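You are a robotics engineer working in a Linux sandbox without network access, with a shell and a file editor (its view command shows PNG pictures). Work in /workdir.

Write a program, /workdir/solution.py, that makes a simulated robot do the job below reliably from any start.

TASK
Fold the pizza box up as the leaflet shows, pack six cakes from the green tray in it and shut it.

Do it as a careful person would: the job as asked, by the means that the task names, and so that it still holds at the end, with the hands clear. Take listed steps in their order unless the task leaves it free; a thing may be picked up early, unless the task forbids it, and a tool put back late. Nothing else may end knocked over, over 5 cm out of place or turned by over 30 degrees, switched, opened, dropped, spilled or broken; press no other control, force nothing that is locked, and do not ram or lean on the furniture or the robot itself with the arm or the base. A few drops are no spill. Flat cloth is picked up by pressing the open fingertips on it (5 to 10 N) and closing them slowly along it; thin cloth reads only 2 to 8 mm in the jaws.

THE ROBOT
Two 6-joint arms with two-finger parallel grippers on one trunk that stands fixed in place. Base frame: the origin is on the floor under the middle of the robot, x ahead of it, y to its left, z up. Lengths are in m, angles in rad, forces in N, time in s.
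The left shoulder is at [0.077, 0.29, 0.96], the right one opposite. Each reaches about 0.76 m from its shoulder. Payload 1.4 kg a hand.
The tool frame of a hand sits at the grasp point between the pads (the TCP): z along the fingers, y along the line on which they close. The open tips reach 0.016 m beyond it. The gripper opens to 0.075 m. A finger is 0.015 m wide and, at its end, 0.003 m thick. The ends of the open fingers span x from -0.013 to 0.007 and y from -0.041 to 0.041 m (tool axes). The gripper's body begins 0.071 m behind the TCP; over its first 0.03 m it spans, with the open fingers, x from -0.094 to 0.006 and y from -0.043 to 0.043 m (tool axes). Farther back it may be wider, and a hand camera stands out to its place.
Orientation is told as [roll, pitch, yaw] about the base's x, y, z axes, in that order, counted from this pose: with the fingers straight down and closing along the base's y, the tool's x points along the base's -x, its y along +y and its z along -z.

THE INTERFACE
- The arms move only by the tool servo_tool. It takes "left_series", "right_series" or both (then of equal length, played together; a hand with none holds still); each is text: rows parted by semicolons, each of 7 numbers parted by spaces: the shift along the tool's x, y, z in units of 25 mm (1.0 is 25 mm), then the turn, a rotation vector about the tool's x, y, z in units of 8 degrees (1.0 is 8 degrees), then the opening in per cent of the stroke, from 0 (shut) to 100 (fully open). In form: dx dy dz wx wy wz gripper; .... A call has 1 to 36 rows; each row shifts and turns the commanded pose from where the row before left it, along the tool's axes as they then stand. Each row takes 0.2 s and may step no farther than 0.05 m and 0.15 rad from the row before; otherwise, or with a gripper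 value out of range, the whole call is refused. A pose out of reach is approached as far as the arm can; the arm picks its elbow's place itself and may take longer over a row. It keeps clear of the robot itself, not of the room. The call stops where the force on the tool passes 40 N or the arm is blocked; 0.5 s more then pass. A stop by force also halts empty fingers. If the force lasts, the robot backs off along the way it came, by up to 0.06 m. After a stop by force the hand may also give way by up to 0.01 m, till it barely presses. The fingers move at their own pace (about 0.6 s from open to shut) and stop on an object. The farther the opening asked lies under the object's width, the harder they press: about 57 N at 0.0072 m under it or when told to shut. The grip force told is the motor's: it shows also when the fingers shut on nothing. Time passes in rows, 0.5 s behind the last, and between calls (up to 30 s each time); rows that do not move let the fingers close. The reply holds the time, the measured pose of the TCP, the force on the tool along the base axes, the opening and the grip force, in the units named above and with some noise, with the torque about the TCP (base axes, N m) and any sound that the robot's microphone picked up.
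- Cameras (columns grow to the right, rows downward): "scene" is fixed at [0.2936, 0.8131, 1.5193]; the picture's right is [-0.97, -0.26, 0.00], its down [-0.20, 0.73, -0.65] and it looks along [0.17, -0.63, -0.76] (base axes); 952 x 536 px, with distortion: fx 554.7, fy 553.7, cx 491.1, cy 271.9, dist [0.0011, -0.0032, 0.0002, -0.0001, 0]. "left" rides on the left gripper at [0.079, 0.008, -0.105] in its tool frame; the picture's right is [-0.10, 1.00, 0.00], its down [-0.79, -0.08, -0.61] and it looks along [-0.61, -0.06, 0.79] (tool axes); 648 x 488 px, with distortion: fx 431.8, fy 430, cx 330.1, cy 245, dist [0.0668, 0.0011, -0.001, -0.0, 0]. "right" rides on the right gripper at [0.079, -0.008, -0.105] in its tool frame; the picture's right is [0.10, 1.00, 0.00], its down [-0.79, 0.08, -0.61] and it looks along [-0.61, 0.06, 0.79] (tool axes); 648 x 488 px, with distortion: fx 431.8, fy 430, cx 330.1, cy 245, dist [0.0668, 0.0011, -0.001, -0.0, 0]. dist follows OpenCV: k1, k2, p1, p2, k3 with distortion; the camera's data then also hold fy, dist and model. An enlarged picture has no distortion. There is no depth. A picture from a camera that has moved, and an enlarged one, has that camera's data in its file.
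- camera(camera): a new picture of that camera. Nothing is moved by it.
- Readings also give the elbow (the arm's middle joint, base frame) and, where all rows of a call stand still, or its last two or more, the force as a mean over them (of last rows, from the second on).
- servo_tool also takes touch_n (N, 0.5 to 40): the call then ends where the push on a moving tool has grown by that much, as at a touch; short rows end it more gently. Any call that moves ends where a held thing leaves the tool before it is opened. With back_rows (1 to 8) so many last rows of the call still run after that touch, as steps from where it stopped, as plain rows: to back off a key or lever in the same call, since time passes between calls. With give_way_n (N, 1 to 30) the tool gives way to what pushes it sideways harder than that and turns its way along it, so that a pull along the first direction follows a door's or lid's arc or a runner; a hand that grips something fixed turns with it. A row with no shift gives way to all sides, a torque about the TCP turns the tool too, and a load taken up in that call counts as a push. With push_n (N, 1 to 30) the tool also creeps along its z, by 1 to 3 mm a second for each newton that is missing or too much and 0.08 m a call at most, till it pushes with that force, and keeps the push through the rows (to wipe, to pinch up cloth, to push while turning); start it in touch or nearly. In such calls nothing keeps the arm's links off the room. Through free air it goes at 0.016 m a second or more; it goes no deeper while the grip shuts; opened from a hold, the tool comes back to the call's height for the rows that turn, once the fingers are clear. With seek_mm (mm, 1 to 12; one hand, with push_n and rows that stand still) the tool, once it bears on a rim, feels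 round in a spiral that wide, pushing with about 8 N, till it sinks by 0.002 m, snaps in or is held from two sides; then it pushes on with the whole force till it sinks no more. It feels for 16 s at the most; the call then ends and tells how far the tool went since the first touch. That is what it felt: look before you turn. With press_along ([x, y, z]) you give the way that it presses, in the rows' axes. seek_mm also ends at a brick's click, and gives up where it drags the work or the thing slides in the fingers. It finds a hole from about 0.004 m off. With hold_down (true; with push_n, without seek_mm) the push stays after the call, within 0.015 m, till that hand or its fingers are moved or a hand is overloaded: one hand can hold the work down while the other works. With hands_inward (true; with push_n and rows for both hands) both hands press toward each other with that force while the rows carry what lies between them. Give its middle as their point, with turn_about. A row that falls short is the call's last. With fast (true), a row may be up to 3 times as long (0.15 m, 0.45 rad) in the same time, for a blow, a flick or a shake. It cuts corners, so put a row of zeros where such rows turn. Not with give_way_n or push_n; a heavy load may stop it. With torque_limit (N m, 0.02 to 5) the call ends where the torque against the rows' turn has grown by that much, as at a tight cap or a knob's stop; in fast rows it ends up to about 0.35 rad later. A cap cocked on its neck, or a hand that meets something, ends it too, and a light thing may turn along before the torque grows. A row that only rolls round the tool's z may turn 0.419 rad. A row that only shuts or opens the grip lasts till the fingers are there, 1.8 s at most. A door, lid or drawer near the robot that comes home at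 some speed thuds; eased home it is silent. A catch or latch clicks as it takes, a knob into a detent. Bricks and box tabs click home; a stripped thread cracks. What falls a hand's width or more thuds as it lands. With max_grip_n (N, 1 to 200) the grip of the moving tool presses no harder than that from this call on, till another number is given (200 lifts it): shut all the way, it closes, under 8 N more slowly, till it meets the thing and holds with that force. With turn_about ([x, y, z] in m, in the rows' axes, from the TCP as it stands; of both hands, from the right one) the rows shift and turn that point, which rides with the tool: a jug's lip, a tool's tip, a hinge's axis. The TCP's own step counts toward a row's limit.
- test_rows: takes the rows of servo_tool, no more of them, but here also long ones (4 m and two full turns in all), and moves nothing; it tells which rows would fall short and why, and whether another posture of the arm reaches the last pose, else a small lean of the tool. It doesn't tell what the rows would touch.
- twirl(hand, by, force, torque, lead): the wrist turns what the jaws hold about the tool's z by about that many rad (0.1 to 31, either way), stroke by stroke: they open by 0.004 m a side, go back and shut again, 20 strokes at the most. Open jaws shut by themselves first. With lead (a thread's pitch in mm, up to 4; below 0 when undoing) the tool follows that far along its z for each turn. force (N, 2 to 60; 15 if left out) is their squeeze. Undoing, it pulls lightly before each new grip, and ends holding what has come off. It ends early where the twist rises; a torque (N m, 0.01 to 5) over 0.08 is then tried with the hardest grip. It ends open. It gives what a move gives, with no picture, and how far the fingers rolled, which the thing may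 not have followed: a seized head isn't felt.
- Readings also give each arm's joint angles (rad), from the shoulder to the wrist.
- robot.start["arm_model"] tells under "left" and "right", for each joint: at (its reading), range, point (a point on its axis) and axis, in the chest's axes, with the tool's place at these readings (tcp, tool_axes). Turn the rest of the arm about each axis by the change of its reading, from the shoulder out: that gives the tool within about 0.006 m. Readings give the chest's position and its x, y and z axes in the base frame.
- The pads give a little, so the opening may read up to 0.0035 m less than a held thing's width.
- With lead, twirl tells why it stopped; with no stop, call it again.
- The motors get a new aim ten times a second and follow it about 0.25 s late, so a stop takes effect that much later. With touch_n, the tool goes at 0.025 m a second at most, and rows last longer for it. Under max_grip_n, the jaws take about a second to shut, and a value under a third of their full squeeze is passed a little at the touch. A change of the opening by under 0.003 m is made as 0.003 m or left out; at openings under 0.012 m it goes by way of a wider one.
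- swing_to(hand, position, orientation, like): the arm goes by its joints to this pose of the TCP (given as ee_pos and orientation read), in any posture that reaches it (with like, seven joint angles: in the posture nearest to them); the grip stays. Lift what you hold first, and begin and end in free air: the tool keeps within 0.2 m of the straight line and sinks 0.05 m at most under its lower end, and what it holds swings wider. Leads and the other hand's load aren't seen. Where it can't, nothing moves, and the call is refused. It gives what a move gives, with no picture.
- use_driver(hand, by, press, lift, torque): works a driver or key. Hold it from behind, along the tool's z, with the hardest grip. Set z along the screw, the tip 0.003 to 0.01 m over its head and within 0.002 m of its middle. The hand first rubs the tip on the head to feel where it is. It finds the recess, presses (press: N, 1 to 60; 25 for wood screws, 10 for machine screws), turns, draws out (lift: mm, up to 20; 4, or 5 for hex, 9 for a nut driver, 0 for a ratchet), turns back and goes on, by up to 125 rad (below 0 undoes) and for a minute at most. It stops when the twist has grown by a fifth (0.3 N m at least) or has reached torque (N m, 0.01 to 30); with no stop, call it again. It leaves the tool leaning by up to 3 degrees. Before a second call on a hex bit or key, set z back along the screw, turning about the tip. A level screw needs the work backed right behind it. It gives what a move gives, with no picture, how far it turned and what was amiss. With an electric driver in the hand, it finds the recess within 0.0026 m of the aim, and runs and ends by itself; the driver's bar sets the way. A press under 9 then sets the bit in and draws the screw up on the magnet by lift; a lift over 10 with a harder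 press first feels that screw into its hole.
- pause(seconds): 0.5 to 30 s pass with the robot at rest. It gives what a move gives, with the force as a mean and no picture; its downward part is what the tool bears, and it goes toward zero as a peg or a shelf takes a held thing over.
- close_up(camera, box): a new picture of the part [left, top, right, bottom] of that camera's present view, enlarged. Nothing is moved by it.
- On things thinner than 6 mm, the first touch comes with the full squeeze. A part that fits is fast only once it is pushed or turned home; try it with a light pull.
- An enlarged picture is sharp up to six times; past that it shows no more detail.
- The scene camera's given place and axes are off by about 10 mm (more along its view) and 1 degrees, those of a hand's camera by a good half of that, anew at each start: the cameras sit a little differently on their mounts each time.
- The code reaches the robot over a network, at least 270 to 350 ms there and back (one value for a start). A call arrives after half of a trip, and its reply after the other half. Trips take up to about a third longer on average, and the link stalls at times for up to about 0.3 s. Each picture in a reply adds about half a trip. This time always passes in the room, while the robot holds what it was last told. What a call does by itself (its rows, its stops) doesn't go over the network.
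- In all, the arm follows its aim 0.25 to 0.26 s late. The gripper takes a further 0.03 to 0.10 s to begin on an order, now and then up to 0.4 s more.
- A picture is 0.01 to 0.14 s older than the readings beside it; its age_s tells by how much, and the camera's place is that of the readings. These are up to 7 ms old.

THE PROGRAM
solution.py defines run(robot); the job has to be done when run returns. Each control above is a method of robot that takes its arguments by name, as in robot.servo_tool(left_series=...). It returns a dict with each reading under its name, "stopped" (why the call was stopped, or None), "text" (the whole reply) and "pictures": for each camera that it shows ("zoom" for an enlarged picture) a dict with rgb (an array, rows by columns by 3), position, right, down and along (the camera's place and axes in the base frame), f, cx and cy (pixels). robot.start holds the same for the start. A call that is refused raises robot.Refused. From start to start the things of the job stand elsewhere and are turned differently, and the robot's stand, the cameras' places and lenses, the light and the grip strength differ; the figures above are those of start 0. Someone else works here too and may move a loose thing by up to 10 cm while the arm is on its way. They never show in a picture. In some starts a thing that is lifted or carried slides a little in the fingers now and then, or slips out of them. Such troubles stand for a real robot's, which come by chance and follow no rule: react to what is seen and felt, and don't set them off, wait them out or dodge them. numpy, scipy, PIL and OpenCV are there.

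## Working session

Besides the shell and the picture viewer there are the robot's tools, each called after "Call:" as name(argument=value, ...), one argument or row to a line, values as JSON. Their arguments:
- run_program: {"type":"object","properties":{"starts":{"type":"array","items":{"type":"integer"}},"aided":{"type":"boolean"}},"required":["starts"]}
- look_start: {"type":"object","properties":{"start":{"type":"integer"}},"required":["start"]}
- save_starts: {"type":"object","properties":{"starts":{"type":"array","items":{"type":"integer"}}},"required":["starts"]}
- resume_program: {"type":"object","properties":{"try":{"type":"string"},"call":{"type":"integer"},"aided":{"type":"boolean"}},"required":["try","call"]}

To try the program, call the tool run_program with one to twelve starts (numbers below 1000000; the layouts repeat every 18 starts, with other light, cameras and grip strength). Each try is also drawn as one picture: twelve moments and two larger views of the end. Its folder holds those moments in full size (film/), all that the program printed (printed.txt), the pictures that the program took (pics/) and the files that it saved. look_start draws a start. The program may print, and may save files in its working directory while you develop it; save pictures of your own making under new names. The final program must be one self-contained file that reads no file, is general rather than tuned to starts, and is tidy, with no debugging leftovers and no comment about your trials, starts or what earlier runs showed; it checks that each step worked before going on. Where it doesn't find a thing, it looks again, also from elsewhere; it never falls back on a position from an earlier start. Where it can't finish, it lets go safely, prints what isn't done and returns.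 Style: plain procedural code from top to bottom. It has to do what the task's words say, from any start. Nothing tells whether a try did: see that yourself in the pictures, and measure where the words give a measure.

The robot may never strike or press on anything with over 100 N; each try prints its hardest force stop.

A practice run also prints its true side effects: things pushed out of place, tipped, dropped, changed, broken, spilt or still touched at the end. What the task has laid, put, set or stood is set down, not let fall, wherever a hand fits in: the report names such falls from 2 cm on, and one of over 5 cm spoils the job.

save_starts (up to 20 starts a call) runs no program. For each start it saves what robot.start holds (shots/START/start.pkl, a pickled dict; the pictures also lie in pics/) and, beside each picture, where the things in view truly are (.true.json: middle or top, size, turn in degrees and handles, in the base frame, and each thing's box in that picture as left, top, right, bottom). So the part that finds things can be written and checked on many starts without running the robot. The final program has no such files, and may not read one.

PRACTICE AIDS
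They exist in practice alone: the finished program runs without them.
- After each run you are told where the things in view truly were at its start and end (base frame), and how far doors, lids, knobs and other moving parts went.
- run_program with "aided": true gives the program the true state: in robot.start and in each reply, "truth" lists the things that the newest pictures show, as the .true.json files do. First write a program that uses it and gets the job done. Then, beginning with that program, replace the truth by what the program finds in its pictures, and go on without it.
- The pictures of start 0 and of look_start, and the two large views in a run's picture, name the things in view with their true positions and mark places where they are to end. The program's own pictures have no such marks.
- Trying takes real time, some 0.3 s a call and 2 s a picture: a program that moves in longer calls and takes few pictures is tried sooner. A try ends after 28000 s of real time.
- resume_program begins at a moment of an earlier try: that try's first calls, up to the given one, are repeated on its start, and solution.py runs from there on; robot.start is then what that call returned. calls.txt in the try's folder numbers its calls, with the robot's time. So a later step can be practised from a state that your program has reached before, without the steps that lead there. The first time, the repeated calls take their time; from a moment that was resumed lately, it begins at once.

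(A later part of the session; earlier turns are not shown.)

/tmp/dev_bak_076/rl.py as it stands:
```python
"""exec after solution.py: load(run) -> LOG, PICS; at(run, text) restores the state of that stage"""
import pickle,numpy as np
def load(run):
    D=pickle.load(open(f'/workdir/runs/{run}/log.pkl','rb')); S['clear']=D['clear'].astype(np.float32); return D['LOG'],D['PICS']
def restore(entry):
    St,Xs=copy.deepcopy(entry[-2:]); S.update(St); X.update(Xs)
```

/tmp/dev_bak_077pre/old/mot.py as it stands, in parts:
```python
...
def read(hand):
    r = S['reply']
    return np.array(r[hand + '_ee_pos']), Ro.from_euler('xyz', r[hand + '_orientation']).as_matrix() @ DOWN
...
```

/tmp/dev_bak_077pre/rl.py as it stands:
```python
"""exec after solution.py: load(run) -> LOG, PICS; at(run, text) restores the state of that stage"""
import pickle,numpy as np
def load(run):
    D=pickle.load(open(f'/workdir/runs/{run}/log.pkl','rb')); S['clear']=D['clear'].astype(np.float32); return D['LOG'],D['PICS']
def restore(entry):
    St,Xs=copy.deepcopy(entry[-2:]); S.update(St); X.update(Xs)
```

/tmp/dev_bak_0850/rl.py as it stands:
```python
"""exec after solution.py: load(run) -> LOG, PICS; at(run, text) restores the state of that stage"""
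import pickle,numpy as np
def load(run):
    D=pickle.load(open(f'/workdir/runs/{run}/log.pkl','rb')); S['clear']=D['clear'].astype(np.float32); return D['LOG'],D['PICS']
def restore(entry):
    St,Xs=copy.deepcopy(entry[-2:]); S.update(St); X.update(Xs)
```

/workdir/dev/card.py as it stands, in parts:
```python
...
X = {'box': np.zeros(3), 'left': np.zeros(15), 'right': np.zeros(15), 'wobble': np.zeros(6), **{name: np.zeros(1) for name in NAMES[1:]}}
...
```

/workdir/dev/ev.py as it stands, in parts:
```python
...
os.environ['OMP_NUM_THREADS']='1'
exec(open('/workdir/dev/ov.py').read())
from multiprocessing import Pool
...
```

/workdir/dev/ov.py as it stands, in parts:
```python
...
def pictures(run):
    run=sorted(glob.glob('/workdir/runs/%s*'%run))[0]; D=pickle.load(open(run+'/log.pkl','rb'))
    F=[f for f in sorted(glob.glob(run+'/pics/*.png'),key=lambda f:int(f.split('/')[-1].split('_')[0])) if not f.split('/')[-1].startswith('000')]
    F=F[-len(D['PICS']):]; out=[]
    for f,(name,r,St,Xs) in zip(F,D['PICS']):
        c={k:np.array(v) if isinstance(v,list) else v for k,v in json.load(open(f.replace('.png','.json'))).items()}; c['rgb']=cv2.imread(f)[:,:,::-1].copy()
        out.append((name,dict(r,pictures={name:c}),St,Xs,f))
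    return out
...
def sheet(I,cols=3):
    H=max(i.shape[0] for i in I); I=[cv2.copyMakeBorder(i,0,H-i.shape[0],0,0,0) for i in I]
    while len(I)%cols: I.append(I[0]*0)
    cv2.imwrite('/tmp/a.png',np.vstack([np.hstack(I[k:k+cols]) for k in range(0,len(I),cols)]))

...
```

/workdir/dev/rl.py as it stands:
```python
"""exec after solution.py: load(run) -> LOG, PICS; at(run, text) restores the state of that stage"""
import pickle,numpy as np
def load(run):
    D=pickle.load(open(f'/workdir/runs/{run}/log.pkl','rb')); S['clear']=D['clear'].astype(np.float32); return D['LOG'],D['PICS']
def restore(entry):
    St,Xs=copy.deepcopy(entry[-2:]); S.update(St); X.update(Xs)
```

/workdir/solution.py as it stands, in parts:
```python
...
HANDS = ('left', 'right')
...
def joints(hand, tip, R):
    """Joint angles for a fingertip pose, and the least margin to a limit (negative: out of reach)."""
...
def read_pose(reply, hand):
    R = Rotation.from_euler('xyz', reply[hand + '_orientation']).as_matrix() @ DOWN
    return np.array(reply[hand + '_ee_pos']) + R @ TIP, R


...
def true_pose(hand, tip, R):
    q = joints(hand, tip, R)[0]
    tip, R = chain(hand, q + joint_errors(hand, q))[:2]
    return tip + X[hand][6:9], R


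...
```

```bash
cd /workdir; cat >> /tmp/blk.py <<'E'
print('====')
d=np.array([x[4] for x in ok]); F=np.array([np.linalg.norm(x[10]) for x in ok]); r=np.array([x[5] for x in ok])
for lo in np.arange(0.05,0.125,0.005):
    m=(d>=lo)&(d<lo+0.005)
    if m.any(): print('%.3f'%lo,m.sum(),np.sort(F[m])[:8].round(1))
for lo in np.arange(0.16,0.35,0.02):
    m=(r>=lo)&(r<lo+0.02)
    if m.any(): print('r %.3f'%lo,m.sum(),np.sort(F[m])[:8].round(1))
E
python3 /tmp/blk.py | awk '/====/{f=1} f'; grep -h -o "the arm was blocked[^;]*" runs/0*/dbg.txt runs/0*/printed.txt 2>/dev/null| sort | uniq -c
```

```text
====
0.050 222 [2.7 4.2 4.4 4.5 4.7 4.8 4.8 5.1]
0.055 174 [5.6 5.7 5.7 6.  6.1 6.1 6.5 6.5]
0.060 162 [4.8 6.2 6.7 7.  7.  7.3 7.5 7.7]
0.065 155 [6.2 6.2 6.3 6.3 6.5 6.9 7.1 7.2]
0.070 99 [6.1 6.4 6.6 6.8 6.9 7.  7.  7.1]
0.075 90 [ 7.3  7.4  7.6  7.8  8.2  8.5  9.2 11.5]
0.080 112 [ 7.1  7.6  8.2  9.4  9.6 10.7 11.2 11.5]
0.085 168 [ 7.5 12.1 12.1 12.5 12.5 12.6 12.6 12.6]
0.090 116 [12.  12.  12.1 12.4 12.7 12.9 12.9 12.9]
0.095 251 [ 9.5  9.9 10.2 10.5 11.3 11.4 11.4 12. ]
0.100 266 [ 7.5  8.9  9.6 10.3 10.3 10.4 10.5 10.7]
0.105 46 [10.  12.  12.5 12.6 13.9 14.4 14.7 14.8]
0.110 29 [14.1 14.5 20.3 20.9 21.  21.1 21.1 21.2]
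0.120 1 [24.5]
r 0.160 257 [2.7 5.5 5.6 5.6 5.7 6.  6.  6.1]
r 0.180 157 [4.8 4.8 5.7 6.1 6.1 6.2 6.2 6.3]
r 0.200 121 [4.8 5.7 6.1 6.8 6.9 7.  7.3 7.3]
r 0.220 247 [7.  7.4 7.6 8.2 8.6 8.9 9.2 9.6]
r 0.240 327 [7.5 7.5 8.5 8.9 9.4 9.5 9.6 9.9]
r 0.260 147 [10.8 11.4 12.6 13.7 13.7 14.2 14.3 14.4]
r 0.280 106 [10.  10.7 11.1 11.2 11.5 11.8 11.9 11.9]
r 0.300 13 [13.9 14.5 15.8 15.9 16.  16.1 17.3 20.3]
r 0.320 12 [21.9 21.9 22.  22.3 22.5 22.7 22.7 22.9]
r 0.340 2 [22.6 23.3]
     14 the arm was blocked
      1 the arm was blocked ', 'TROUBLE stopped in row 36 (right hand): the arm was blocked
      1 the arm was blocked (', 'AGAIN folding the far side', 'TROUBLE stopped in row 8 (right hand): the arm was blocked (', 'AGAIN folding the far side', 'TROUBLE stopped in row 8 (right hand): the arm was blocked (', 'AGAIN folding the far side', 'TROUBLE stopped in row 8 (right hand): the arm was blocked (', 'TROUBLE final folding the far side'] 8
      1 the arm was blocked (forearm on something outside)
      2 the arm was blocked (forearm on the other arm)
     14 the arm was blocked (hand on something outside)
```

```bash
cd /workdir; for k in 0 1; do echo "######## $k"; awk '/=== folding the (near|far) side/{f=1} /=== rolling/{exit} f' runs/077_start$k/dbg.txt | grep -v "^locate\|^  look\|^dragged\|^dwell\|^table\|^edge" | cut -c1-210 ; done
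```

```text
######## 0
=== folding the near side try 0 t=219 call 95 real 249 cpu 25
plan 0.42 left [-0.015, 1.0, 0.0, -1.0] room134/40 m0.22 | hold [-119  -35] lean21 m0.51 apart61 card22 F-16
carried [215 136] F[10  2] t=249 box 390,208,6/31 FS=5 NS=31 FW=3
broken r254
  seen [389. 219.   7.] err [0.6 0.2 0.7] NS 11/8
=== folding the far side try 0 t=272 call 114 real 319 cpu 30
plan 0.39 right [-0.045, -1.0, -24.0, -1.0] room22/150 m0.27 | hold [119 -10] lean15 m0.47 apart59 card16 F-18
carried [210 131] F[3 0] t=306 box 418,210,6/29 FS=29 NS=24 BW=8
broken r247
  seen [389. 219.   7.] err [ 1.2 -0.1  0.8] FS 6/8
=== folding the near side try 0 t=326 call 133 real 371 cpu 34
plan 0.38 right [-0.045, -1.0, -30.0] room24/158 m0.54 | hold [ 55 -10] lean30 m0.67 apart61 card15 F-18
half [30 32] F[6 2] t=358 NS=54
reached 156 F15 [-33  15] F[ 6 13] t=395 
off [16 40] F[-2  0] t=398 NS=96 NBE=-43
  seen [387. 219.   7.] err [-1.  -0.1  1.2] NS 99/96 NFE -44/-43 NBE -44/-43
=== folding the far side try 0 t=414 call 156 real 445 cpu 41
plan 0.36 left [-0.015, 1.0, -12.0] room141/54 m0.29 | hold [-55 -60] lean28 m0.36 apart41 card12 F-11
half [26 36] F[8 0] t=445 box 402,211,8/0 FS=57
reached 158 F15 [-41  17] F[6 8] t=483 FS=159 FFE=-72 FBE=-72
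off [15 43] F[-3  0] t=485 FS=95 FFE=-40 FBE=-40
  seen [384. 222.   9.] err [-1.4 -0.2  0.7] FS 92/95 FFE -40/-40 FBE -41/-40
=== folding the near front ear try 0 t=504 call 178 real 519 cpu 46
plan 0.40 left ['near front ear', 0.0, 140.0, 92.0] room38/155 m0.51 | hold [  30 -170] lean40 m0.52 apart71 card13 F-15
grip t=527 box 401,212,8/1 NS=97 | [-118 -106   29] d[ 3 -3 -1] r[0 0 0] F[0 1 2] g2
peak t=537 box 401,212,8/0 NFE=140 NS=92 FW=-2 | [-74 -54  26] d[ 4 -2  1] r[ 0 -1  0] F[ 2 -1 -1] g2 | [  26 -169   -2] d[-4  0 -5] r[0 1 0] F[-1 -1 17] g0
  seen [388. 224.   7.] err [-0.2  0.6  0.5] NS 95/92 NFE 84/84
=== folding the far front ear try 0 t=578 call 203 real 602 cpu 50
SHIFT -0.57 [388. 224.   7.] [388. 284.  -1.]
plan 0.69 left [0.0] room140/106 m0.33 | hold [ -40 -110] lean0 m0.26 apart152 card21 F-18
  seen [389. 286.   0.] err [-1.2  0.1  0.4] 
SHIFT -0.08 [389. 286.   0.] [389. 316.  -8.]
plan 0.64 left [0.0] room115/69 m0.43 | hold [ -40 -110] lean15 m0.36 apart181 card17 F-13
  seen [393. 320.  -7.] err [-1.1  0.   1. ] 
plan 0.31 left ['far front ear', 12.0, 140.0, 92.0] room109/47 m0.04 | hold [ -30 -170] lean15 m0.44 apart79 card17 F-14
grip t=743 box 408,311,-7/1 FFE=-30 FW=2 FS=98 | [ 115 -113   27] d[-5  1 -2] r[ 2  0 -3] F[-2  3  3] g7
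  >> the left forearm leant on something, up to 14 N
peak t=753 box 464,309,-31/2 FFE=114 FS=88 | [ 88 -73  31] d[ 14 -27   3] r[-5 -5  3] F[ 2 -4  3] g2 | [ -42 -153   -2] d[-11  16  -5] r[3 2 2] F[-1  0 14] g0
  >> the left forearm leant on something, up to 20 N stopped in row 7 (right hand): the force on the tool passed its limit at 40 N (the readings are from after the stop) (forearm on the other arm); the commande
TROUBLE stopped in row 7 (right hand): the force on the tool passed its limit at 40 N (the readings are from after the stop) (forearm on the other arm); the commanded pose is now the measured one
  >> the left forearm leant on something, up to 13 N
  >> the left forearm leant on something, up to 8 N
  >> right hand out of reach, approached as far as the arm can: row 2 (row 2: the arm would meet the other arm; short by 0.01 m and 0.0 rad)
  >> right hand out of reach, approached as far as the arm can: row 1 (row 1: the arm would meet the other arm; short by 0.046 m and 0.052 rad)
  seen [449. 326. -29.] err [ 0.9 -0.6  0.3] FS 85/86 FFE 67/67
=== folding the far front ear try 1 t=792 call 261 real 1126 cpu 241
AGAIN folding the far front ear
plan 0.39 left ['far front ear', 0.0, 140.0, 92.0] room138/47 m0.30 | hold [ -30 -170] lean40 m0.95 apart70 card13 F-10
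grip t=825 box 463,319,-28/1 FFE=68 FS=85 | [ 62 -93  29] d[-3  1 -2] r[0 1 0] F[-1 -2  1] g2
peak t=830 box 464,319,-28/1 FFE=140 FS=92 BW=-1 | [ 73 -43  25] d[-1  3 -1] r[1 0 0] F[ 2  2 -2] g2 | [ -31 -172    1] d[-1 -2 -2] r[ 0 -1  0] F[-1 -4 15] g0
  seen [448. 330. -27.] err [ 0.2 -0.3  0.5] FS 91/92 FFE 85/83
=== folding the front wall try 0 t=870 call 286 real 1204 cpu 245
plan 0.37 left ['near', 0.055, -1.0, 0.0] room118/100 m0.57 | hold [  0 -99] lean42 m0.20 apart90 card10 F-10
grip t=892 box 465,322,-28/0 FW=-0 FFE=83 BW=0 | [-100   58   32] d[-1  3  0] r[0 0 0] F[-2 -1  2] g2
tipped t=896 box 454,305,-28/40 FW=40 WT=2 NFE=88 FFE=85 BW=-2 | [-100    2  112] d[-1 -1  0] r[0 0 0] F[-1  2 -1] g2
  seen [448. 332. -28.] err [-0.9 -0.5  1.1] FW 8/7
=== folding the front wall try 0 t=916 call 304 real 1264 cpu 250
SHIFT -1.53 [448. 332. -28.] [448. 272. -24.]
plan 0.64 left [0.0] room107/86 m0.46 | hold [ -40 -110] lean31 m0.29 apart129 card7 F-10
  seen [448. 277. -24.] err [ 1.2 -0.7  0.8] 
SHIFT -0.68 [448. 277. -24.] [448. 247. -12.]
plan 0.64 left [0.0] room149/109 m0.32 | hold [ -40 -110] lean28 m0.31 apart112 card16 F-12
  seen [443. 250. -14.] err [ 2.2 -0.4  0.4] 
plan 0.25 right [0.0, -1.0, 36.0] room77/97 m0.00 | hold [-40  25] lean33 m0.90 apart51 card13 F-18
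half [78 69] F[7 1] t=1090 IW=7 WT=8 NS=89 FW=36
reached 85 F2 [  8 101] F[0 2] t=1095 FW=79 FFE=88 FS=87
off [93 61] F[-3 -1] t=1098 IW=1 WT=1 FW=39 FFE=83
  seen [438. 250. -13.] err [-2.9 -0.2  0.7] FW 41/39 NS 95/88
######## 1
=== folding the near side try 0 t=132 call 58 real 148 cpu 16
plan 0.40 left [-0.015, 1.0, -24.0, -1.0] room119/85 m0.23 | hold [-119  -60] lean15 m0.29 apart58 card22 F-18
carried [213 138] F[6 2] t=163 box 451,215,20/32 FS=3 NS=32 FW=2
broken r254
  seen [457. 226.  21.] err [-0.4  0.3  0.6] NS 9/9
=== folding the far side try 0 t=182 call 76 real 201 cpu 21
plan 0.28 right [-0.045, -1.0, -36.0, -1.0] room114/122 m0.09 | hold [119 -10] lean21 m0.34 apart67 card21 F-18
carried [209 130] F[7 1] t=214 box 476,224,20/27 FS=27 NS=23 BW=8
broken r246
  seen [459. 226.  21.] err [-0.3  0.2  0.7] FS 6/7
=== folding the far side try 1 t=233 call 95 real 268 cpu 24
AGAIN folding the far side
plan 0.28 right [-0.045, -1.0, -36.0, -1.0] room115/121 m0.08 | hold [119 -10] lean21 m0.33 apart68 card19 F-18
carried [206 131] F[ 9 -1] t=265 box 478,224,20/29 FS=28 NS=21
broken r245
  seen [459. 225.  21.] err [ 0.4 -0.2  0.8] FS 7/7
=== folding the near side try 0 t=284 call 114 real 333 cpu 28
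plan 0.31 right [-0.045, -1.0, -42.0] room120/135 m0.18 | hold [ 55 -10] lean15 m0.25 apart49 card19 F-18
half [31 28] F[11  0] t=313 NS=43
reached 156 F15 [-42  18] F[ 4 13] t=350 
off [16 39] F[-5 -2] t=353 NFE=-40 NS=95
  seen [458. 225.  21.] err [-0.5 -0.7  0.1] NS 99/95 NFE -42/-40 NBE -45/-42
=== folding the far side try 0 t=371 call 136 real 430 cpu 35
plan 0.37 left [-0.015, 1.0, -24.0] room122/137 m0.19 | hold [-55 -60] lean31 m0.32 apart68 card13 F-13
half [30 33] F[ 6 -1] t=401 box 462,221,22/0 FS=50
reached 150 F14 [-35  20] F[7 9] t=439 FS=150 FFE=-40 FBE=-40
off [17 45] F[-3  0] t=442 FS=89 FFE=-20 FBE=-20
  seen [454. 226.  23.] err [-0.6 -1.   0.8] FS 85/89 FFE -18/-20 FBE -21/-20
=== bring [390. 220.  14.] 0.083 -> 0.010 try 0 t=458 call 158 real 509 cpu 41
plan 0.59 left [0.0] room108/96 m0.44 | hold [-40 -20] lean28 m0.20 apart98 card12 F-11
  seen [402. 222.  19.] err [-2.8 -2.   0.3] NS 99/91
=== folding the near front ear try 0 t=505 call 176 real 550 cpu 44
plan 0.39 left ['near front ear', 0.0, 140.0, 92.0] room77/187 m0.39 | hold [  30 -170] lean40 m0.18 apart64 card13 F-14
grip t=526 box 412,218,19/3 NFE=-43 FW=3 NS=94 | [-118 -104   31] d[2 0 1] r[0 0 0] F[-1  0  3] g2
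peak t=536 box 367,213,39/3 NFE=94 NS=93 FW=-8 BW=3 | [-80 -86  36] d[ -1 -34  11] r[ -6  -1 -11] F[ 0 -7  1] g7 | [  35 -160   -1] d[ 6 10 -4] r[ 1 -2  1] F[ 2  2 12] g0
  seen [379. 231.  31.] err [-0.5 -1.3  0.9] NS 92/89 NFE 55/55
=== folding the near front ear try 1 t=577 call 201 real 626 cpu 48
AGAIN folding the near front ear
plan 0.27 left ['near front ear', -12.0, 140.0, 92.0] room71/188 m0.18 | hold [  30 -170] lean40 m0.10 apart45 card19 F-13
grip t=599 box 390,230,29/1 NFE=56 FW=-0 NS=90 BW=-1 | [-75 -93  23] d[-2  4 -3] r[2 0 1] F[1 1 0] g2
peak t=604 NFE=142 NBE=-41 | [-80 -55  24] d[-1 -3 -1] r[ 1 -1  2] F[ 1 -1 -2] g2 | [  29 -168    0] d[-1  1 -3] r[0 0 0] F[ 2  0 17] g0
  seen [381. 234.  30.] err [-1.5 -1.8  0.9] NS 94/90 NFE 85/85
=== folding the far front ear try 0 t=645 call 225 real 717 cpu 52
SHIFT -0.17 [381. 234.  30.] [391. 294.  22.]
plan 0.66 left [0.0] room114/40 m0.28 | hold [-40 -20] lean21 m0.27 apart97 card14 F-13
  seen [398. 295.  25.] err [-0.4 -1.9  0.8] 
plan 0.25 left ['far front ear', 12.0, 140.0, 92.0] room125/121 m-0.00 | hold [ -70 -170] lean21 m0.25 apart108 card15 F-16
  >> left hand out of reach, approached as far as the arm can: row 1 (row 1: joint 6 at its end (1 is at the shoulder); short by 0.016 m and 0.035 rad)
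  >> left hand out of reach, approached as far as the arm can: row 1 (row 1: joint 6 at its end (1 is at the shoulder); short by 0.009 m and 0.052 rad)
grip t=733 box 405,291,24/0 FFE=-4 FS=85 | [ 107 -114   25] d[0 0 0] r[0 0 0] F[-2  2  3] g2
  >> stopped in row 9 (right hand): the force on the tool passed its limit at 40 N (the readings are from after the stop); the commanded pose is now the measured one
TROUBLE stopped in row 9 (right hand): the force on the tool passed its limit at 40 N (the readings are from after the stop); the commanded pose is now the measured one
  seen [472. 328.  -8.] err [ 1.3 -1.3  0.8] FS 87/89 FFE -4/-3
=== folding the far front ear try 1 t=756 call 264 real 871 cpu 81
AGAIN folding the far front ear
plan 0.36 left ['far front ear', 0.0, 140.0, 92.0] room130/49 m0.08 | hold [ -70 -170] lean31 m0.32 apart69 card14 F-11
grip t=786 box 479,325,-9/0 FS=88 | [ 106 -121   26] d[ 0 -1 -1] r[ 0 -1  0] F[-4  0  0] g2
peak t=791 box 480,324,-9/1 FFE=140 FS=93 | [ 72 -46  25] d[-2  1 -1] r[ 0 -1  1] F[-3  1  2] g2 | [ -73 -171    0] d[-3 -1 -3] r[0 0 0] F[-2 -2 16] g0
  seen [474. 330.  -8.] err [ 1.6 -0.5  0.5] FS 86/90 FFE 82/83
=== folding the front wall try 0 t=832 call 288 real 943 cpu 86
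plan 0.34 left ['near', 0.055, -1.0, -15.0] room135/144 m0.39 | hold [  0 -99] lean48 m0.21 apart83 card9 F-8
grip t=854 box 481,326,-9/0 NBE=0 NS=92 FFE=83 | [-100   54   30] d[-1 -1 -2] r[0 0 1] F[-1  0  2] g2
tipped t=858 box 479,307,-10/41 FW=41 NBE=-2 NFE=88 | [-99   4 113] d[1 1 1] r[1 0 0] F[ 0  3 -3] g2
  >> stopped in row 12 (right hand): the arm was blocked; the commanded pose is now the measured one
TROUBLE stopped in row 12 (right hand): the arm was blocked; the commanded pose is now the measured one
  seen [474. 315. -10.] err [3.3 0.7 0.6] FW 10/10 NBE -45/-11
=== folding the front wall try 0 t=882 call 306 real 1010 cpu 91
SHIFT -0.50 [474. 315. -10.] [474. 255. -10.]
plan 0.64 left [0.0] room112/125 m0.41 | hold [ -40 -110] lean31 m0.29 apart121 card5 F-10
  seen [476. 259. -10.] err [ 3.3 -1.1  0.8] NBE -45/-11
SHIFT 0.25 [476. 259. -10.] [476. 229. -10.]
plan 0.67 left [0.0] room166/145 m0.41 | hold [ -40 -110] lean28 m0.32 apart98 card16 F-13
  seen [478. 231. -10.] err [ 3.6 -2.7  0.7] NBE -45/-11
plan 0.33 right [-0.02, -1.0, 36.0] room97/130 m0.06 | hold [-40  25] lean33 m0.92 apart50 card13 F-18
half [79 68] F[7 2] t=1052 IW=7 WT=8 NS=90 FW=33
reached 91 F2 [ -3 101] F[5 2] t=1056 FW=84 NFE=89 FFE=89 FS=86
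off [90 63] F[-3  0] t=1059 IW=1 WT=1 FW=42 NFE=85 FFE=83
  seen [475. 232. -10.] err [-0.3 -0.4  1. ] FW 42/42 NBE -45/-11
```

```bash
cd /workdir; cat > /tmp/calls.py <<'E'
import glob,sys
exec(open('/workdir/solution.py').read()); exec(open('/workdir/dev/rl.py').read())
run,t0,t1=sys.argv[1],float(sys.argv[2]),float(sys.argv[3])
L,P=load(run)
for r,a,b in L:
    if 'sent' in r and t0<=r['time']<=t1:
        X.update(r['X']); s='%d t%.1f'%(-r['call'],r['time'])
        for i,h in enumerate(HANDS):
            m=read_pose(r,h); aim=r['aims'][i]
            if len(sys.argv)>4 and h not in sys.argv[4]: continue
            s+=' | sent%s read%s d%s F%s g%.0f'%(joints(h,*r['sent'][i])[0].round(2),np.delete(np.round(r[h+'_joint angles'],2),2),np.round((true_pose(h,*m)[0]-aim[0])*1000),np.round(r[h+'_wrist_force']),r[h+'_grip_width']*1000)
        print(s, (r['stopped'] or '')[11:60])
E
python3 /tmp/calls.py 077_start0 735 762 left; python3 /tmp/calls.py 077_start1 718 745 left;  python3 /tmp/calls.py 077_start1 520 545 left; cat dev/ov.py; cat dev/card.py
```

```text
242 t735.2 | sent[ 0.08  0.61  1.76  0.55 -0.47 -1.95] read[-0.08  0.6   1.76  0.57  1.11  1.94] d[-0.  3. -1.] F[-2.  0.  0.] g35 
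243 t737.8 | sent[ 0.08  0.61  1.76  0.55 -0.47 -1.95] read[-0.08  0.6   1.76  0.57  1.11  1.94] d[-0.  3. -1.] F[-2. -0. -0.] g35 
244 t739.5 | sent[ 0.05  0.63  1.93  0.26 -0.5  -1.98] read[-0.06  0.62  1.92  0.28  1.09  1.97] d[-0.  3. -1.] F[0. 0. 1.] g35 
245 t741.3 | sent[ 0.01  0.72  1.89  0.18 -0.47 -2.02] read[-0.02  0.7   1.91  0.18  1.1   2.01] d[ 1. -1.  1.] F[-2. -1.  1.] g35 
246 t743.4 | sent[-0.01  0.73  1.81  0.36 -0.44 -2.04] read[-0.    0.72  1.82  0.37  1.14  1.95] d[-5.  2. -2.] F[-2.  4.  3.] g7 
247 t751.5 | sent[-0.25  1.22  0.8   1.4   0.14  0.37] read[ 0.26  1.22  0.77  1.36  1.62 -0.33] d[ 13. -28.   3.] F[ 5. -5.  4.] g2 
248 t753.4 | sent[-0.28  1.13  0.99  1.25  0.23  0.62] read[ 0.29  1.11  0.97  1.21  1.7  -0.57] d[ 11. -28.   3.] F[ 2. -4.  3.] g2 
247 t722.6 | sent[ 0.16  0.8   1.42  0.8  -0.46 -2.  ] read[-0.17  0.78  1.44  0.8   1.13  2.  ] d[-0.  7.  0.] F[-2. -0.  0.] g34 
250 t725.3 | sent[ 0.16  0.8   1.43  0.8  -0.46 -2.  ] read[-0.17  0.78  1.44  0.8   1.13  2.  ] d[-0.  7. -0.] F[-1. -1.  0.] g34 
251 t728.0 | sent[ 0.16  0.8   1.43  0.8  -0.46 -2.  ] read[-0.17  0.78  1.44  0.8   1.13  2.  ] d[-0.  8. -0.] F[-2. -0.  1.] g34 
252 t729.5 | sent[ 0.13  0.86  1.47  0.71 -0.45 -2.03] read[-0.14  0.83  1.48  0.71  1.13  2.03] d[-4.  5. -1.] F[1. 0. 0.] g34 
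253 t731.1 | sent[ 0.09  0.93  1.45  0.64 -0.44 -2.07] read[-0.11  0.91  1.46  0.66  1.13  2.05] d[-5.  3. -3.] F[-2. -0.  0.] g34 
254 t732.2 | sent[ 0.08  0.87  1.51  0.61 -0.44 -2.08] read[-0.11  0.91  1.46  0.68  1.12  2.01] d[-3.  4. -3.] F[-4.  2.  5.] g2 
255 t733.3 | sent[ 0.09  0.86  1.53  0.6  -0.44 -2.07] read[-0.11  0.91  1.46  0.68  1.12  2.01] d[-3.  4. -3.] F[-2.  1.  3.] g2 
256 t735.8 | sent[-0.12  1.26  0.68  1.4   0.12  0.28] read[-0.06  1.17  0.92  1.03  1.06  1.44] d[ 79. -81.   6.] F[ 4. -0.  1.] g2 row 9 (right hand): the force on the tool passed 
257 t737.7 | sent[ 0.06  1.17  0.92  1.03 -0.51 -1.44] read[-0.06  1.17  0.92  1.04  1.06  1.43] d[-4. -0. -0.] F[ 1. -0. -0.] g16 
258 t739.7 | sent[ 0.11  1.11  0.82  1.2  -0.5  -1.38] read[-0.1   1.13  0.83  1.22  1.06  1.37] d[-6.  1.  0.] F[ 1. -0. -1.] g16 
259 t741.8 | sent[ 0.11  1.08  0.71  1.34 -0.5  -1.38] read[-0.1   1.1   0.72  1.35  1.06  1.37] d[-6.  1.  0.] F[ 0. -1. -1.] g16 
260 t744.8 | sent[ 0.11  1.08  0.71  1.34 -0.5  -1.38] read[-0.1   1.1   0.72  1.35  1.06  1.37] d[-6.  1.  1.] F[ 0. -1. -1.] g16 
182 t521.3 | sent[-0.57  0.47  1.8   0.91 -0.38  1.41] read[ 0.56  0.46  1.8   0.91  1.2  -1.4 ] d[ 4. -2.  0.] F[-1.  1.  0.] g35 
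183 t522.8 | sent[-0.59  0.52  1.88  0.79 -0.38  1.36] read[ 0.59  0.51  1.87  0.8   1.2  -1.37] d[ 1.  0. -1.] F[ 0. -1.  0.] g35 
184 t524.4 | sent[-0.62  0.57  1.93  0.69 -0.38  1.33] read[ 0.61  0.55  1.92  0.69  1.2  -1.34] d[0. 1. 1.] F[0. 1. 1.] g35 
185 t526.5 | sent[-0.62  0.57  1.93  0.69 -0.38  1.33] read[ 0.61  0.55  1.92  0.69  1.2  -1.34] d[2. 0. 1.] F[-1.  0.  3.] g2 
186 t534.6 | sent[-0.45  0.48  2.04  0.59  0.14 -1.36] read[0.48 0.49 2.01 0.54 1.65 1.25] d[  3. -24.   9.] F[ 4. -6.  1.] g3 
187 t536.4 | sent[-0.45  0.46  2.07  0.64  0.15 -1.68] read[0.49 0.46 2.04 0.55 1.66 1.52] d[ 10. -32.  11.] F[ 2. -7.  1.] g7 
"""offline helpers: pictures of a run with the logged state"""
import sys,pickle,glob,json
exec(open('/workdir/solution.py').read())
def pictures(run):
    run=sorted(glob.glob('/workdir/runs/%s*'%run))[0]; D=pickle.load(open(run+'/log.pkl','rb'))
    F=[f for f in sorted(glob.glob(run+'/pics/*.png'),key=lambda f:int(f.split('/')[-1].split('_')[0])) if not f.split('/')[-1].startswith('000')]
    F=F[-len(D['PICS']):]; out=[]
    for f,(name,r,St,Xs) in zip(F,D['PICS']):
        c={k:np.array(v) if isinstance(v,list) else v for k,v in json.load(open(f.replace('.png','.json'))).items()}; c['rgb']=cv2.imread(f)[:,:,::-1].copy()
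        out.append((name,dict(r,pictures={name:c}),St,Xs,f))
    return out
def overlay(view,label='',W=500,fit=True):
    im=np.ascontiguousarray(view['rgb'][:,:,::-1]).copy(); im=np.clip(im*np.clip(130/np.median(im),0.8,2.5),0,255).astype(np.uint8); im[view['open']==0]=im[view['open']==0]*0.75
    _,_,px,n,fl=visible_rim(view)
    s=contrast(colour_steps(view,px,n,np.arange(-2,2.1,1)),fl).max(1)*4 if len(px) else []
    for p,k in zip(px,s):
        if abs(p).max()<3000: cv2.circle(im,(int(p[0]*8),int(p[1]*8)),12,(0,255,0) if k>0.28 else (0,0,255),-1,cv2.LINE_AA,3)
    im=cv2.resize(im,(W,W*im.shape[0]//im.shape[1]),interpolation=cv2.INTER_AREA); cv2.putText(im,label,(5,18),0,.55,(255,255,0),2); return im
def sheet(I,cols=3):
    H=max(i.shape[0] for i in I); I=[cv2.copyMakeBorder(i,0,H-i.shape[0],0,0,0) for i in I]
    while len(I)%cols: I.append(I[0]*0)
    cv2.imwrite('/tmp/a.png',np.vstack([np.hstack(I[k:k+cols]) for k in range(0,len(I),cols)]))

def true_state(P):
    """per picture: true box pose and hinge angles (last known)"""
    A={}; b=None; out=[]
    for name,r,St,Xs,f in P:
        S['reply']=r; T=truth(); fresh={n:float(t['now']) for n,t in T.items() if n in X and 'now' in t}; A.update(fresh)
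        if 'pizza box' in T: b=np.array([*T['pizza box']['centre'][:2],(np.radians(T['pizza box']['yaw'])+1.57)%np.pi-1.57])
        out.append((b,dict(A),fresh))
    return out


TABLE = 0.74
HALF_CARD = 0.0015


def blank():
    """Panels of the flat blank as name: (parent, outline in m). An outline starts with its hinge and runs anticlockwise.
    The box frame has u across the blank, v from the front wall to the lid and z up."""
    panels = {
        'base': (None, [(-101.5, -81.5), (101.5, -81.5), (101.5, 81.5), (-101.5, 81.5)]),
        'front wall': ('base', [(101.5, -81.5), (-101.5, -81.5), (-101.5, -132.5), (101.5, -132.5)]),
        'wall top': ('front wall', [(97.3, -132.5), (-97.3, -132.5), (-97.1, -139.5), (97.1, -139.5)]),
        'inner wall': ('wall top', [(97.1, -139.5), (-97.1, -139.5), (-95.1, -188), (-73, -188), (-71.4, -191), (-39.8, -191), (-38, -188),
                                    (38, -188), (39.8, -191), (71.4, -191), (73, -188), (95.1, -188)]),
        'back wall': ('base', [(-101.5, 81.5), (101.5, 81.5), (101.5, 132.5), (-101.5, 132.5)]),
        'lid': ('back wall', [(-97.5, 132.5), (97.5, 132.5), (97.5, 285.8), (-97.5, 285.8)]),
        'lid flap': ('lid', [(-92, 285.8), (92, 285.8), (80.7, 328.8), (-80.7, 328.8)])}
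    for name, parent, outline in [
            ('side', 'base', [(101.5, 78.3), (101.5, -78.3), (152.4, -78.3), (152.4, 78.3)]),
            ('front ear', 'side', [(150.6, -78.3), (104.8, -78.3), (104.8, -136.5), (140, -136.5), (150.6, -117)]),
            ('back ear', 'side', [(104.8, 78.3), (150.6, 78.3), (150.6, 117), (140, 136.5), (104.8, 136.5)]),
            ('wing', 'lid', [(97.5, 279), (97.5, 137.8), (104.7, 139), (113, 144), (124, 156), (140.6, 186), (140.6, 262)])]:
        mirrored = [(-u, v) for u, v in outline[1::-1] + outline[:1:-1]]
        for where, points in (('far ', outline), ('near ', mirrored)):
            panels[where + name] = (where + parent if parent == 'side' else parent, points)
    return {name: (parent, np.array([(u / 1000, v / 1000, HALF_CARD) for u, v in points])) for name, (parent, points) in panels.items()}


PANELS = blank()


def inside(outline, points):
    hull = outline if len(outline) < 12 else outline[[0, 1, 2, -1]]
    edges = np.roll(hull, -1, 0) - hull
    d = points[:, None] - hull
    return (edges[:, 0] * d[..., 1] - edges[:, 1] * d[..., 0] > 0).all(1)


def rims():
    """Points along the panels' outlines, the direction into the card at each, its panel and, on a crease, the panel that hinges there."""
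    slots = [np.array([(u, -0.0735, HALF_CARD), (u + 0.0365, -0.0735, HALF_CARD), (u + 0.0365, -0.0785, HALF_CARD), (u, -0.0785, HALF_CARD)])
             for u in (-0.074, 0.0375)]
    points = []
    for k, outline in [*enumerate(OUTLINES), *((0, slot) for slot in slots)]:
        for a, b in zip(outline, np.roll(outline, -1, 0)):
            n, inward = int(np.linalg.norm(b - a) / 0.005), np.cross(UP, unit(b - a))
            for p in (a + (b - a) * (i + 0.5) / n for i in range(n)):
                hinges = [max(k, j) for j, other in enumerate(OUTLINES) if j != k and inside(other, (p - 0.001 * inward)[None])[0]]
                points.append((p, inward, k, max(hinges, default=0)))
    return [np.array(column) for column in zip(*points)]


NAMES, OUTLINES = list(PANELS), [outline for _, outline in PANELS.values()]
BOUNDS = [np.array([end(outline, 0) for outline in OUTLINES]) for end in (np.min, np.max)]
RIM, RIM_INWARD, RIM_PANEL, RIM_HINGE = rims()

# What is estimated from pictures: the box's place (x, y, turn), its hinge angles (degrees), each arm's errors
# (joint offsets, shift of its base, its camera's seat) and the wobble of one view.
X = {'box': np.zeros(3), 'left': np.zeros(15), 'right': np.zeros(15), 'wobble': np.zeros(6), **{name: np.zeros(1) for name in NAMES[1:]}}


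def angle_of(name):
    return X[name][0]


def believe(name, angle):
    X[name] = np.array([angle], float)


def box_frame():
    return np.array([*X['box'][:2], TABLE]), turned(UP * X['box'][2])


def on_box(u, v, z=0.0):
    origin, B = box_frame()
    return origin + B @ [u, v, z]


def panel_frames(angles={}):
    """Turn and shift that take each panel from the flat blank to where it is, or would be with these hinge angles."""
    frames = {'base': box_frame()[::-1]}
    for name in NAMES[1:]:
        parent, outline = PANELS[name]
        A, a = frames[parent]
        R = rot(outline[1] - outline[0], angles.get(name, angle_of(name)))
        frames[name] = A @ R, a + A @ (outline[0] - R @ outline[0])
    return [np.array(column) for column in zip(*frames.values())]


def lineage(name):
    return [name] + lineage(PANELS[name][0]) if name else []


def placed(points, panels, frames=None):
    turns, shifts = frames or panel_frames()
    return np.einsum('nij,nj->ni', turns[panels], points) + shifts[panels]
```

```bash
cd /workdir; cat > /tmp/pp.py <<'E'
exec(open('/workdir/dev/ov.py').read())
I=[]
for spec in sys.argv[1:]:
    run,t0,t1=spec.split(':')
    for name,r,St,Xs,f in pictures(run):
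        if float(t0)<=r['time']<=float(t1):
            im=cv2.imread(f); im=np.clip(im*np.clip(130/np.median(im),0.8,2.5),0,255).astype(np.uint8); im=cv2.resize(im,(520,520*im.shape[0]//im.shape[1]),interpolation=cv2.INTER_AREA)
            cv2.putText(im,'%s %s %.0f'%(run,name,r['time']),(5,18),0,.55,(255,255,0),2); I.append(im)
sheet(I)
E
python3 /tmp/pp.py 077_start1:517:552 077_start0:733:775
```

```text
(no output)
```

View /tmp/a.png

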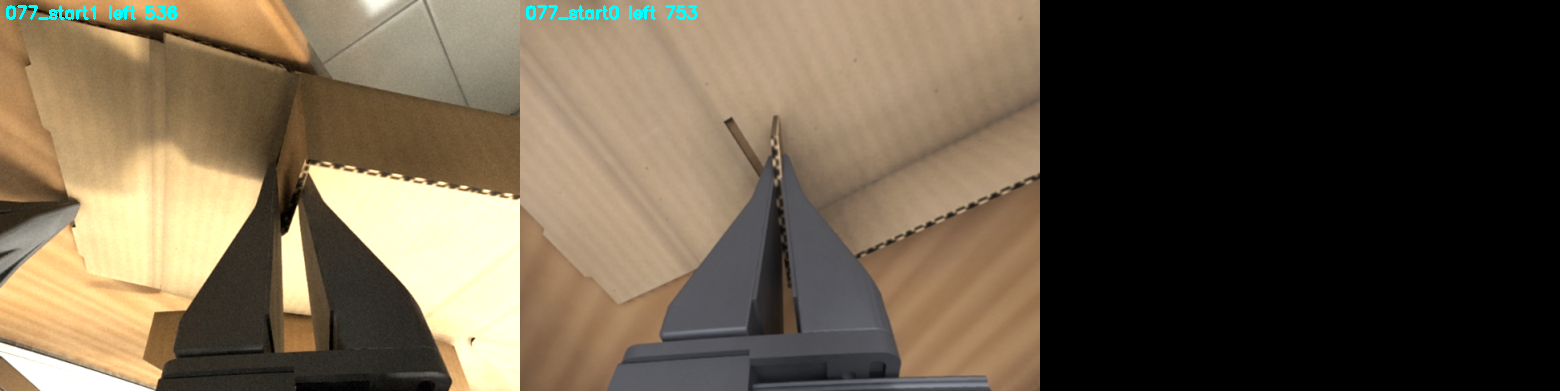

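```bash
cd /workdir; cat > /tmp/tr.py <<'E'
import sys,re
names=sys.argv[1].split(',')
for run in sys.argv[2:]:
    out=[]
    for l in open(f'/workdir/runs/{run}/dbg.txt'):
        if l.startswith('==='):
            w=l.split(' try')[0].split()[1:]; out.append('|'+''.join(x[0] for x in w if x not in('the','folding'))[:4]+re.search(r't=(\d+)',l)[1]); 
            if 'back ear' in l: break
            continue
        m=re.findall(r'\b(%s)=(-?\d+)'%'|'.join(names),l)
        if m: out.append(l.split()[0][:4]+':'+','.join(a+b for a,b in m))
    print(run,' '.join(out))
E
python3 /tmp/tr.py NS,FS 077_start9 077_start3 077_start17 077_start15 077_start8 076_start13| cut -c1-900
```

```text
077_start9 |b[2190 |b[21128 |ns171 carr:FS5,NS31 |fs221 tabl:FS-0,NS9 carr:FS29,NS23 |ns275 tabl:NS12,FS8 half:NS54 dwel:NS146 dwel:NS160 off:NS96 |fs363 half:FS59 dwel:FS145 dwel:FS148 dwel:FS150 reac:FS156 off:FS92 |nfe458 peak:NS92 |ffe531 peak:FS88 |fw737 |fw784 off:FS81 |rofw842 drag:NS81 roll:NS90 roll:NS92 |rofw979 roll:NS78 roll:NS81 roll:NS88 roll:NS92 open:NS82 shut:NS79 shut:NS76 slip:NS72 |rofw1100 |rofw1151 roll:NS78 roll:NS80 roll:NS79 roll:NS77 shut:NS79 slip:NS77
077_start3 |b[2181 |ns128 carr:FS5,NS31 |fs181 tabl:FS-0,NS9 carr:FS29,NS24 |ns234 tabl:NS12,FS8 half:NS63 dwel:NS145 dwel:NS159 off:NS96 |fs323 half:FS53 dwel:FS144 dwel:FS148 dwel:FS153 reac:FS158 off:FS95 |nfe414 peak:NS92 |ffe489 grip:FS83 peak:FS95 |ffe706 grip:FS90 |fw780 |fw827 half:NS89 |rofw953 roll:FS87 roll:NS91 |rofw1023 roll:NS78 roll:NS89 roll:NS92 |rofw1098 drag:NS78 roll:NS92 open:NS79 shut:NS67 slip:NS69 shut:NS67 |rofw1292 roll:NS78 pres:FS92 shut:NS69 slip:NS70
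077_start17 |b[2184 |b[21123 |ns165 carr:FS5,NS31 |fs215 tabl:FS-0,NS9 carr:FS29,NS23 |ns270 tabl:NS12,FS8 half:NS61 dwel:NS145 dwel:NS158 off:NS96 |fs358 half:FS56 dwel:FS145 dwel:FS149 dwel:FS158 off:FS95 |nfe452 grip:NS97 peak:NS93 |nfe525 grip:NS91 |ffe592 peak:FS104 |ffe811 grip:FS93 peak:FS84 |fw880 grip:FS80 tipp:FS81,NS89 |fw928 |rofw982 shut:NS90 |rofw1147 pres:FS60 shut:FS57 |rofw1265 roll:FS77 pres:FS63 slip:FS61 |rofw1384 roll:FS77 pres:FS71
077_start15 |b[2186 |ns127 carr:FS4,NS31 |fs179 tabl:FS-0,NS9 carr:FS25,NS23 |fs232 drag:NS11 tabl:FS-0 carr:FS29,NS21 |ns336 tabl:NS12,FS7 half:NS67 dwel:NS140 dwel:NS143 dwel:NS144 off:NS87 |fs425 half:FS52 dwel:FS144 dwel:FS148 dwel:FS151 reac:FS156 off:FS93 |nfe514 grip:NS89 peak:NS94 |nfe582 grip:NS80 peak:NS91 |ffe652 drag:NS83 drag:NS82 drag:NS80 grip:FS89 |fw875 grip:FS84 tipp:FS88,NS82 |fw928 tabl:FS85 reac:FS82 |rofw1122 roll:NS85 shut:NS90 slip:NS87 |rofw1301 roll:NS92 open:NS86 pres:NS84 shut:NS93 slip:NS87 shut:NS83 shut:NS81 |rofw1422 |rofw1470 roll:NS74 roll:NS73
077_start8 |b[2188 |ns130 carr:FS5,NS31 |fs182 tabl:FS-0,NS9 carr:FS29,NS25 |ns237 tabl:NS12,FS8 half:NS63 dwel:NS146 dwel:NS159 off:NS96 |fs328 half:FS59 dwel:FS144 dwel:FS148 dwel:FS152 reac:FS156 off:FS93 |b[21417 |nfe465 |nfe520 drag:NS89 drag:NS87 drag:NS90 grip:NS92 peak:NS90 |ffe690 grip:FS95 peak:FS82 |fw843 grip:FS79 tipp:FS83,NS87 |fw896 tabl:FS79 reac:NS85 |rofw1024 roll:FS80,NS83 roll:FS84 roll:FS86,NS86 shut:FS90,NS90 |b[121234 |nbe1276
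076_start13 |b[2188 |b[21132 |b[21182 |ns232 carr:FS5,NS31 |fs285 tabl:FS-0,NS8 carr:FS29,NS23 |ns338 tabl:NS12,FS8 dwel:NS146 dwel:NS148 reac:NS151 off:NS87 |fs393 reac:FS145 off:FS79 |fs446 reac:FS147 off:FS84 |nfe498 grip:NS126,FS96 peak:NS87,FS84 |nfe564 |ffe631 grip:FS78 peak:FS83 |fw704 grip:NS89 |fw748 tabl:NS87 reac:FS79,NS84 |rofw793 roll:NS82 roll:FS82 roll:NS86,FS86 roll:NS89,FS89 |nbe886
```

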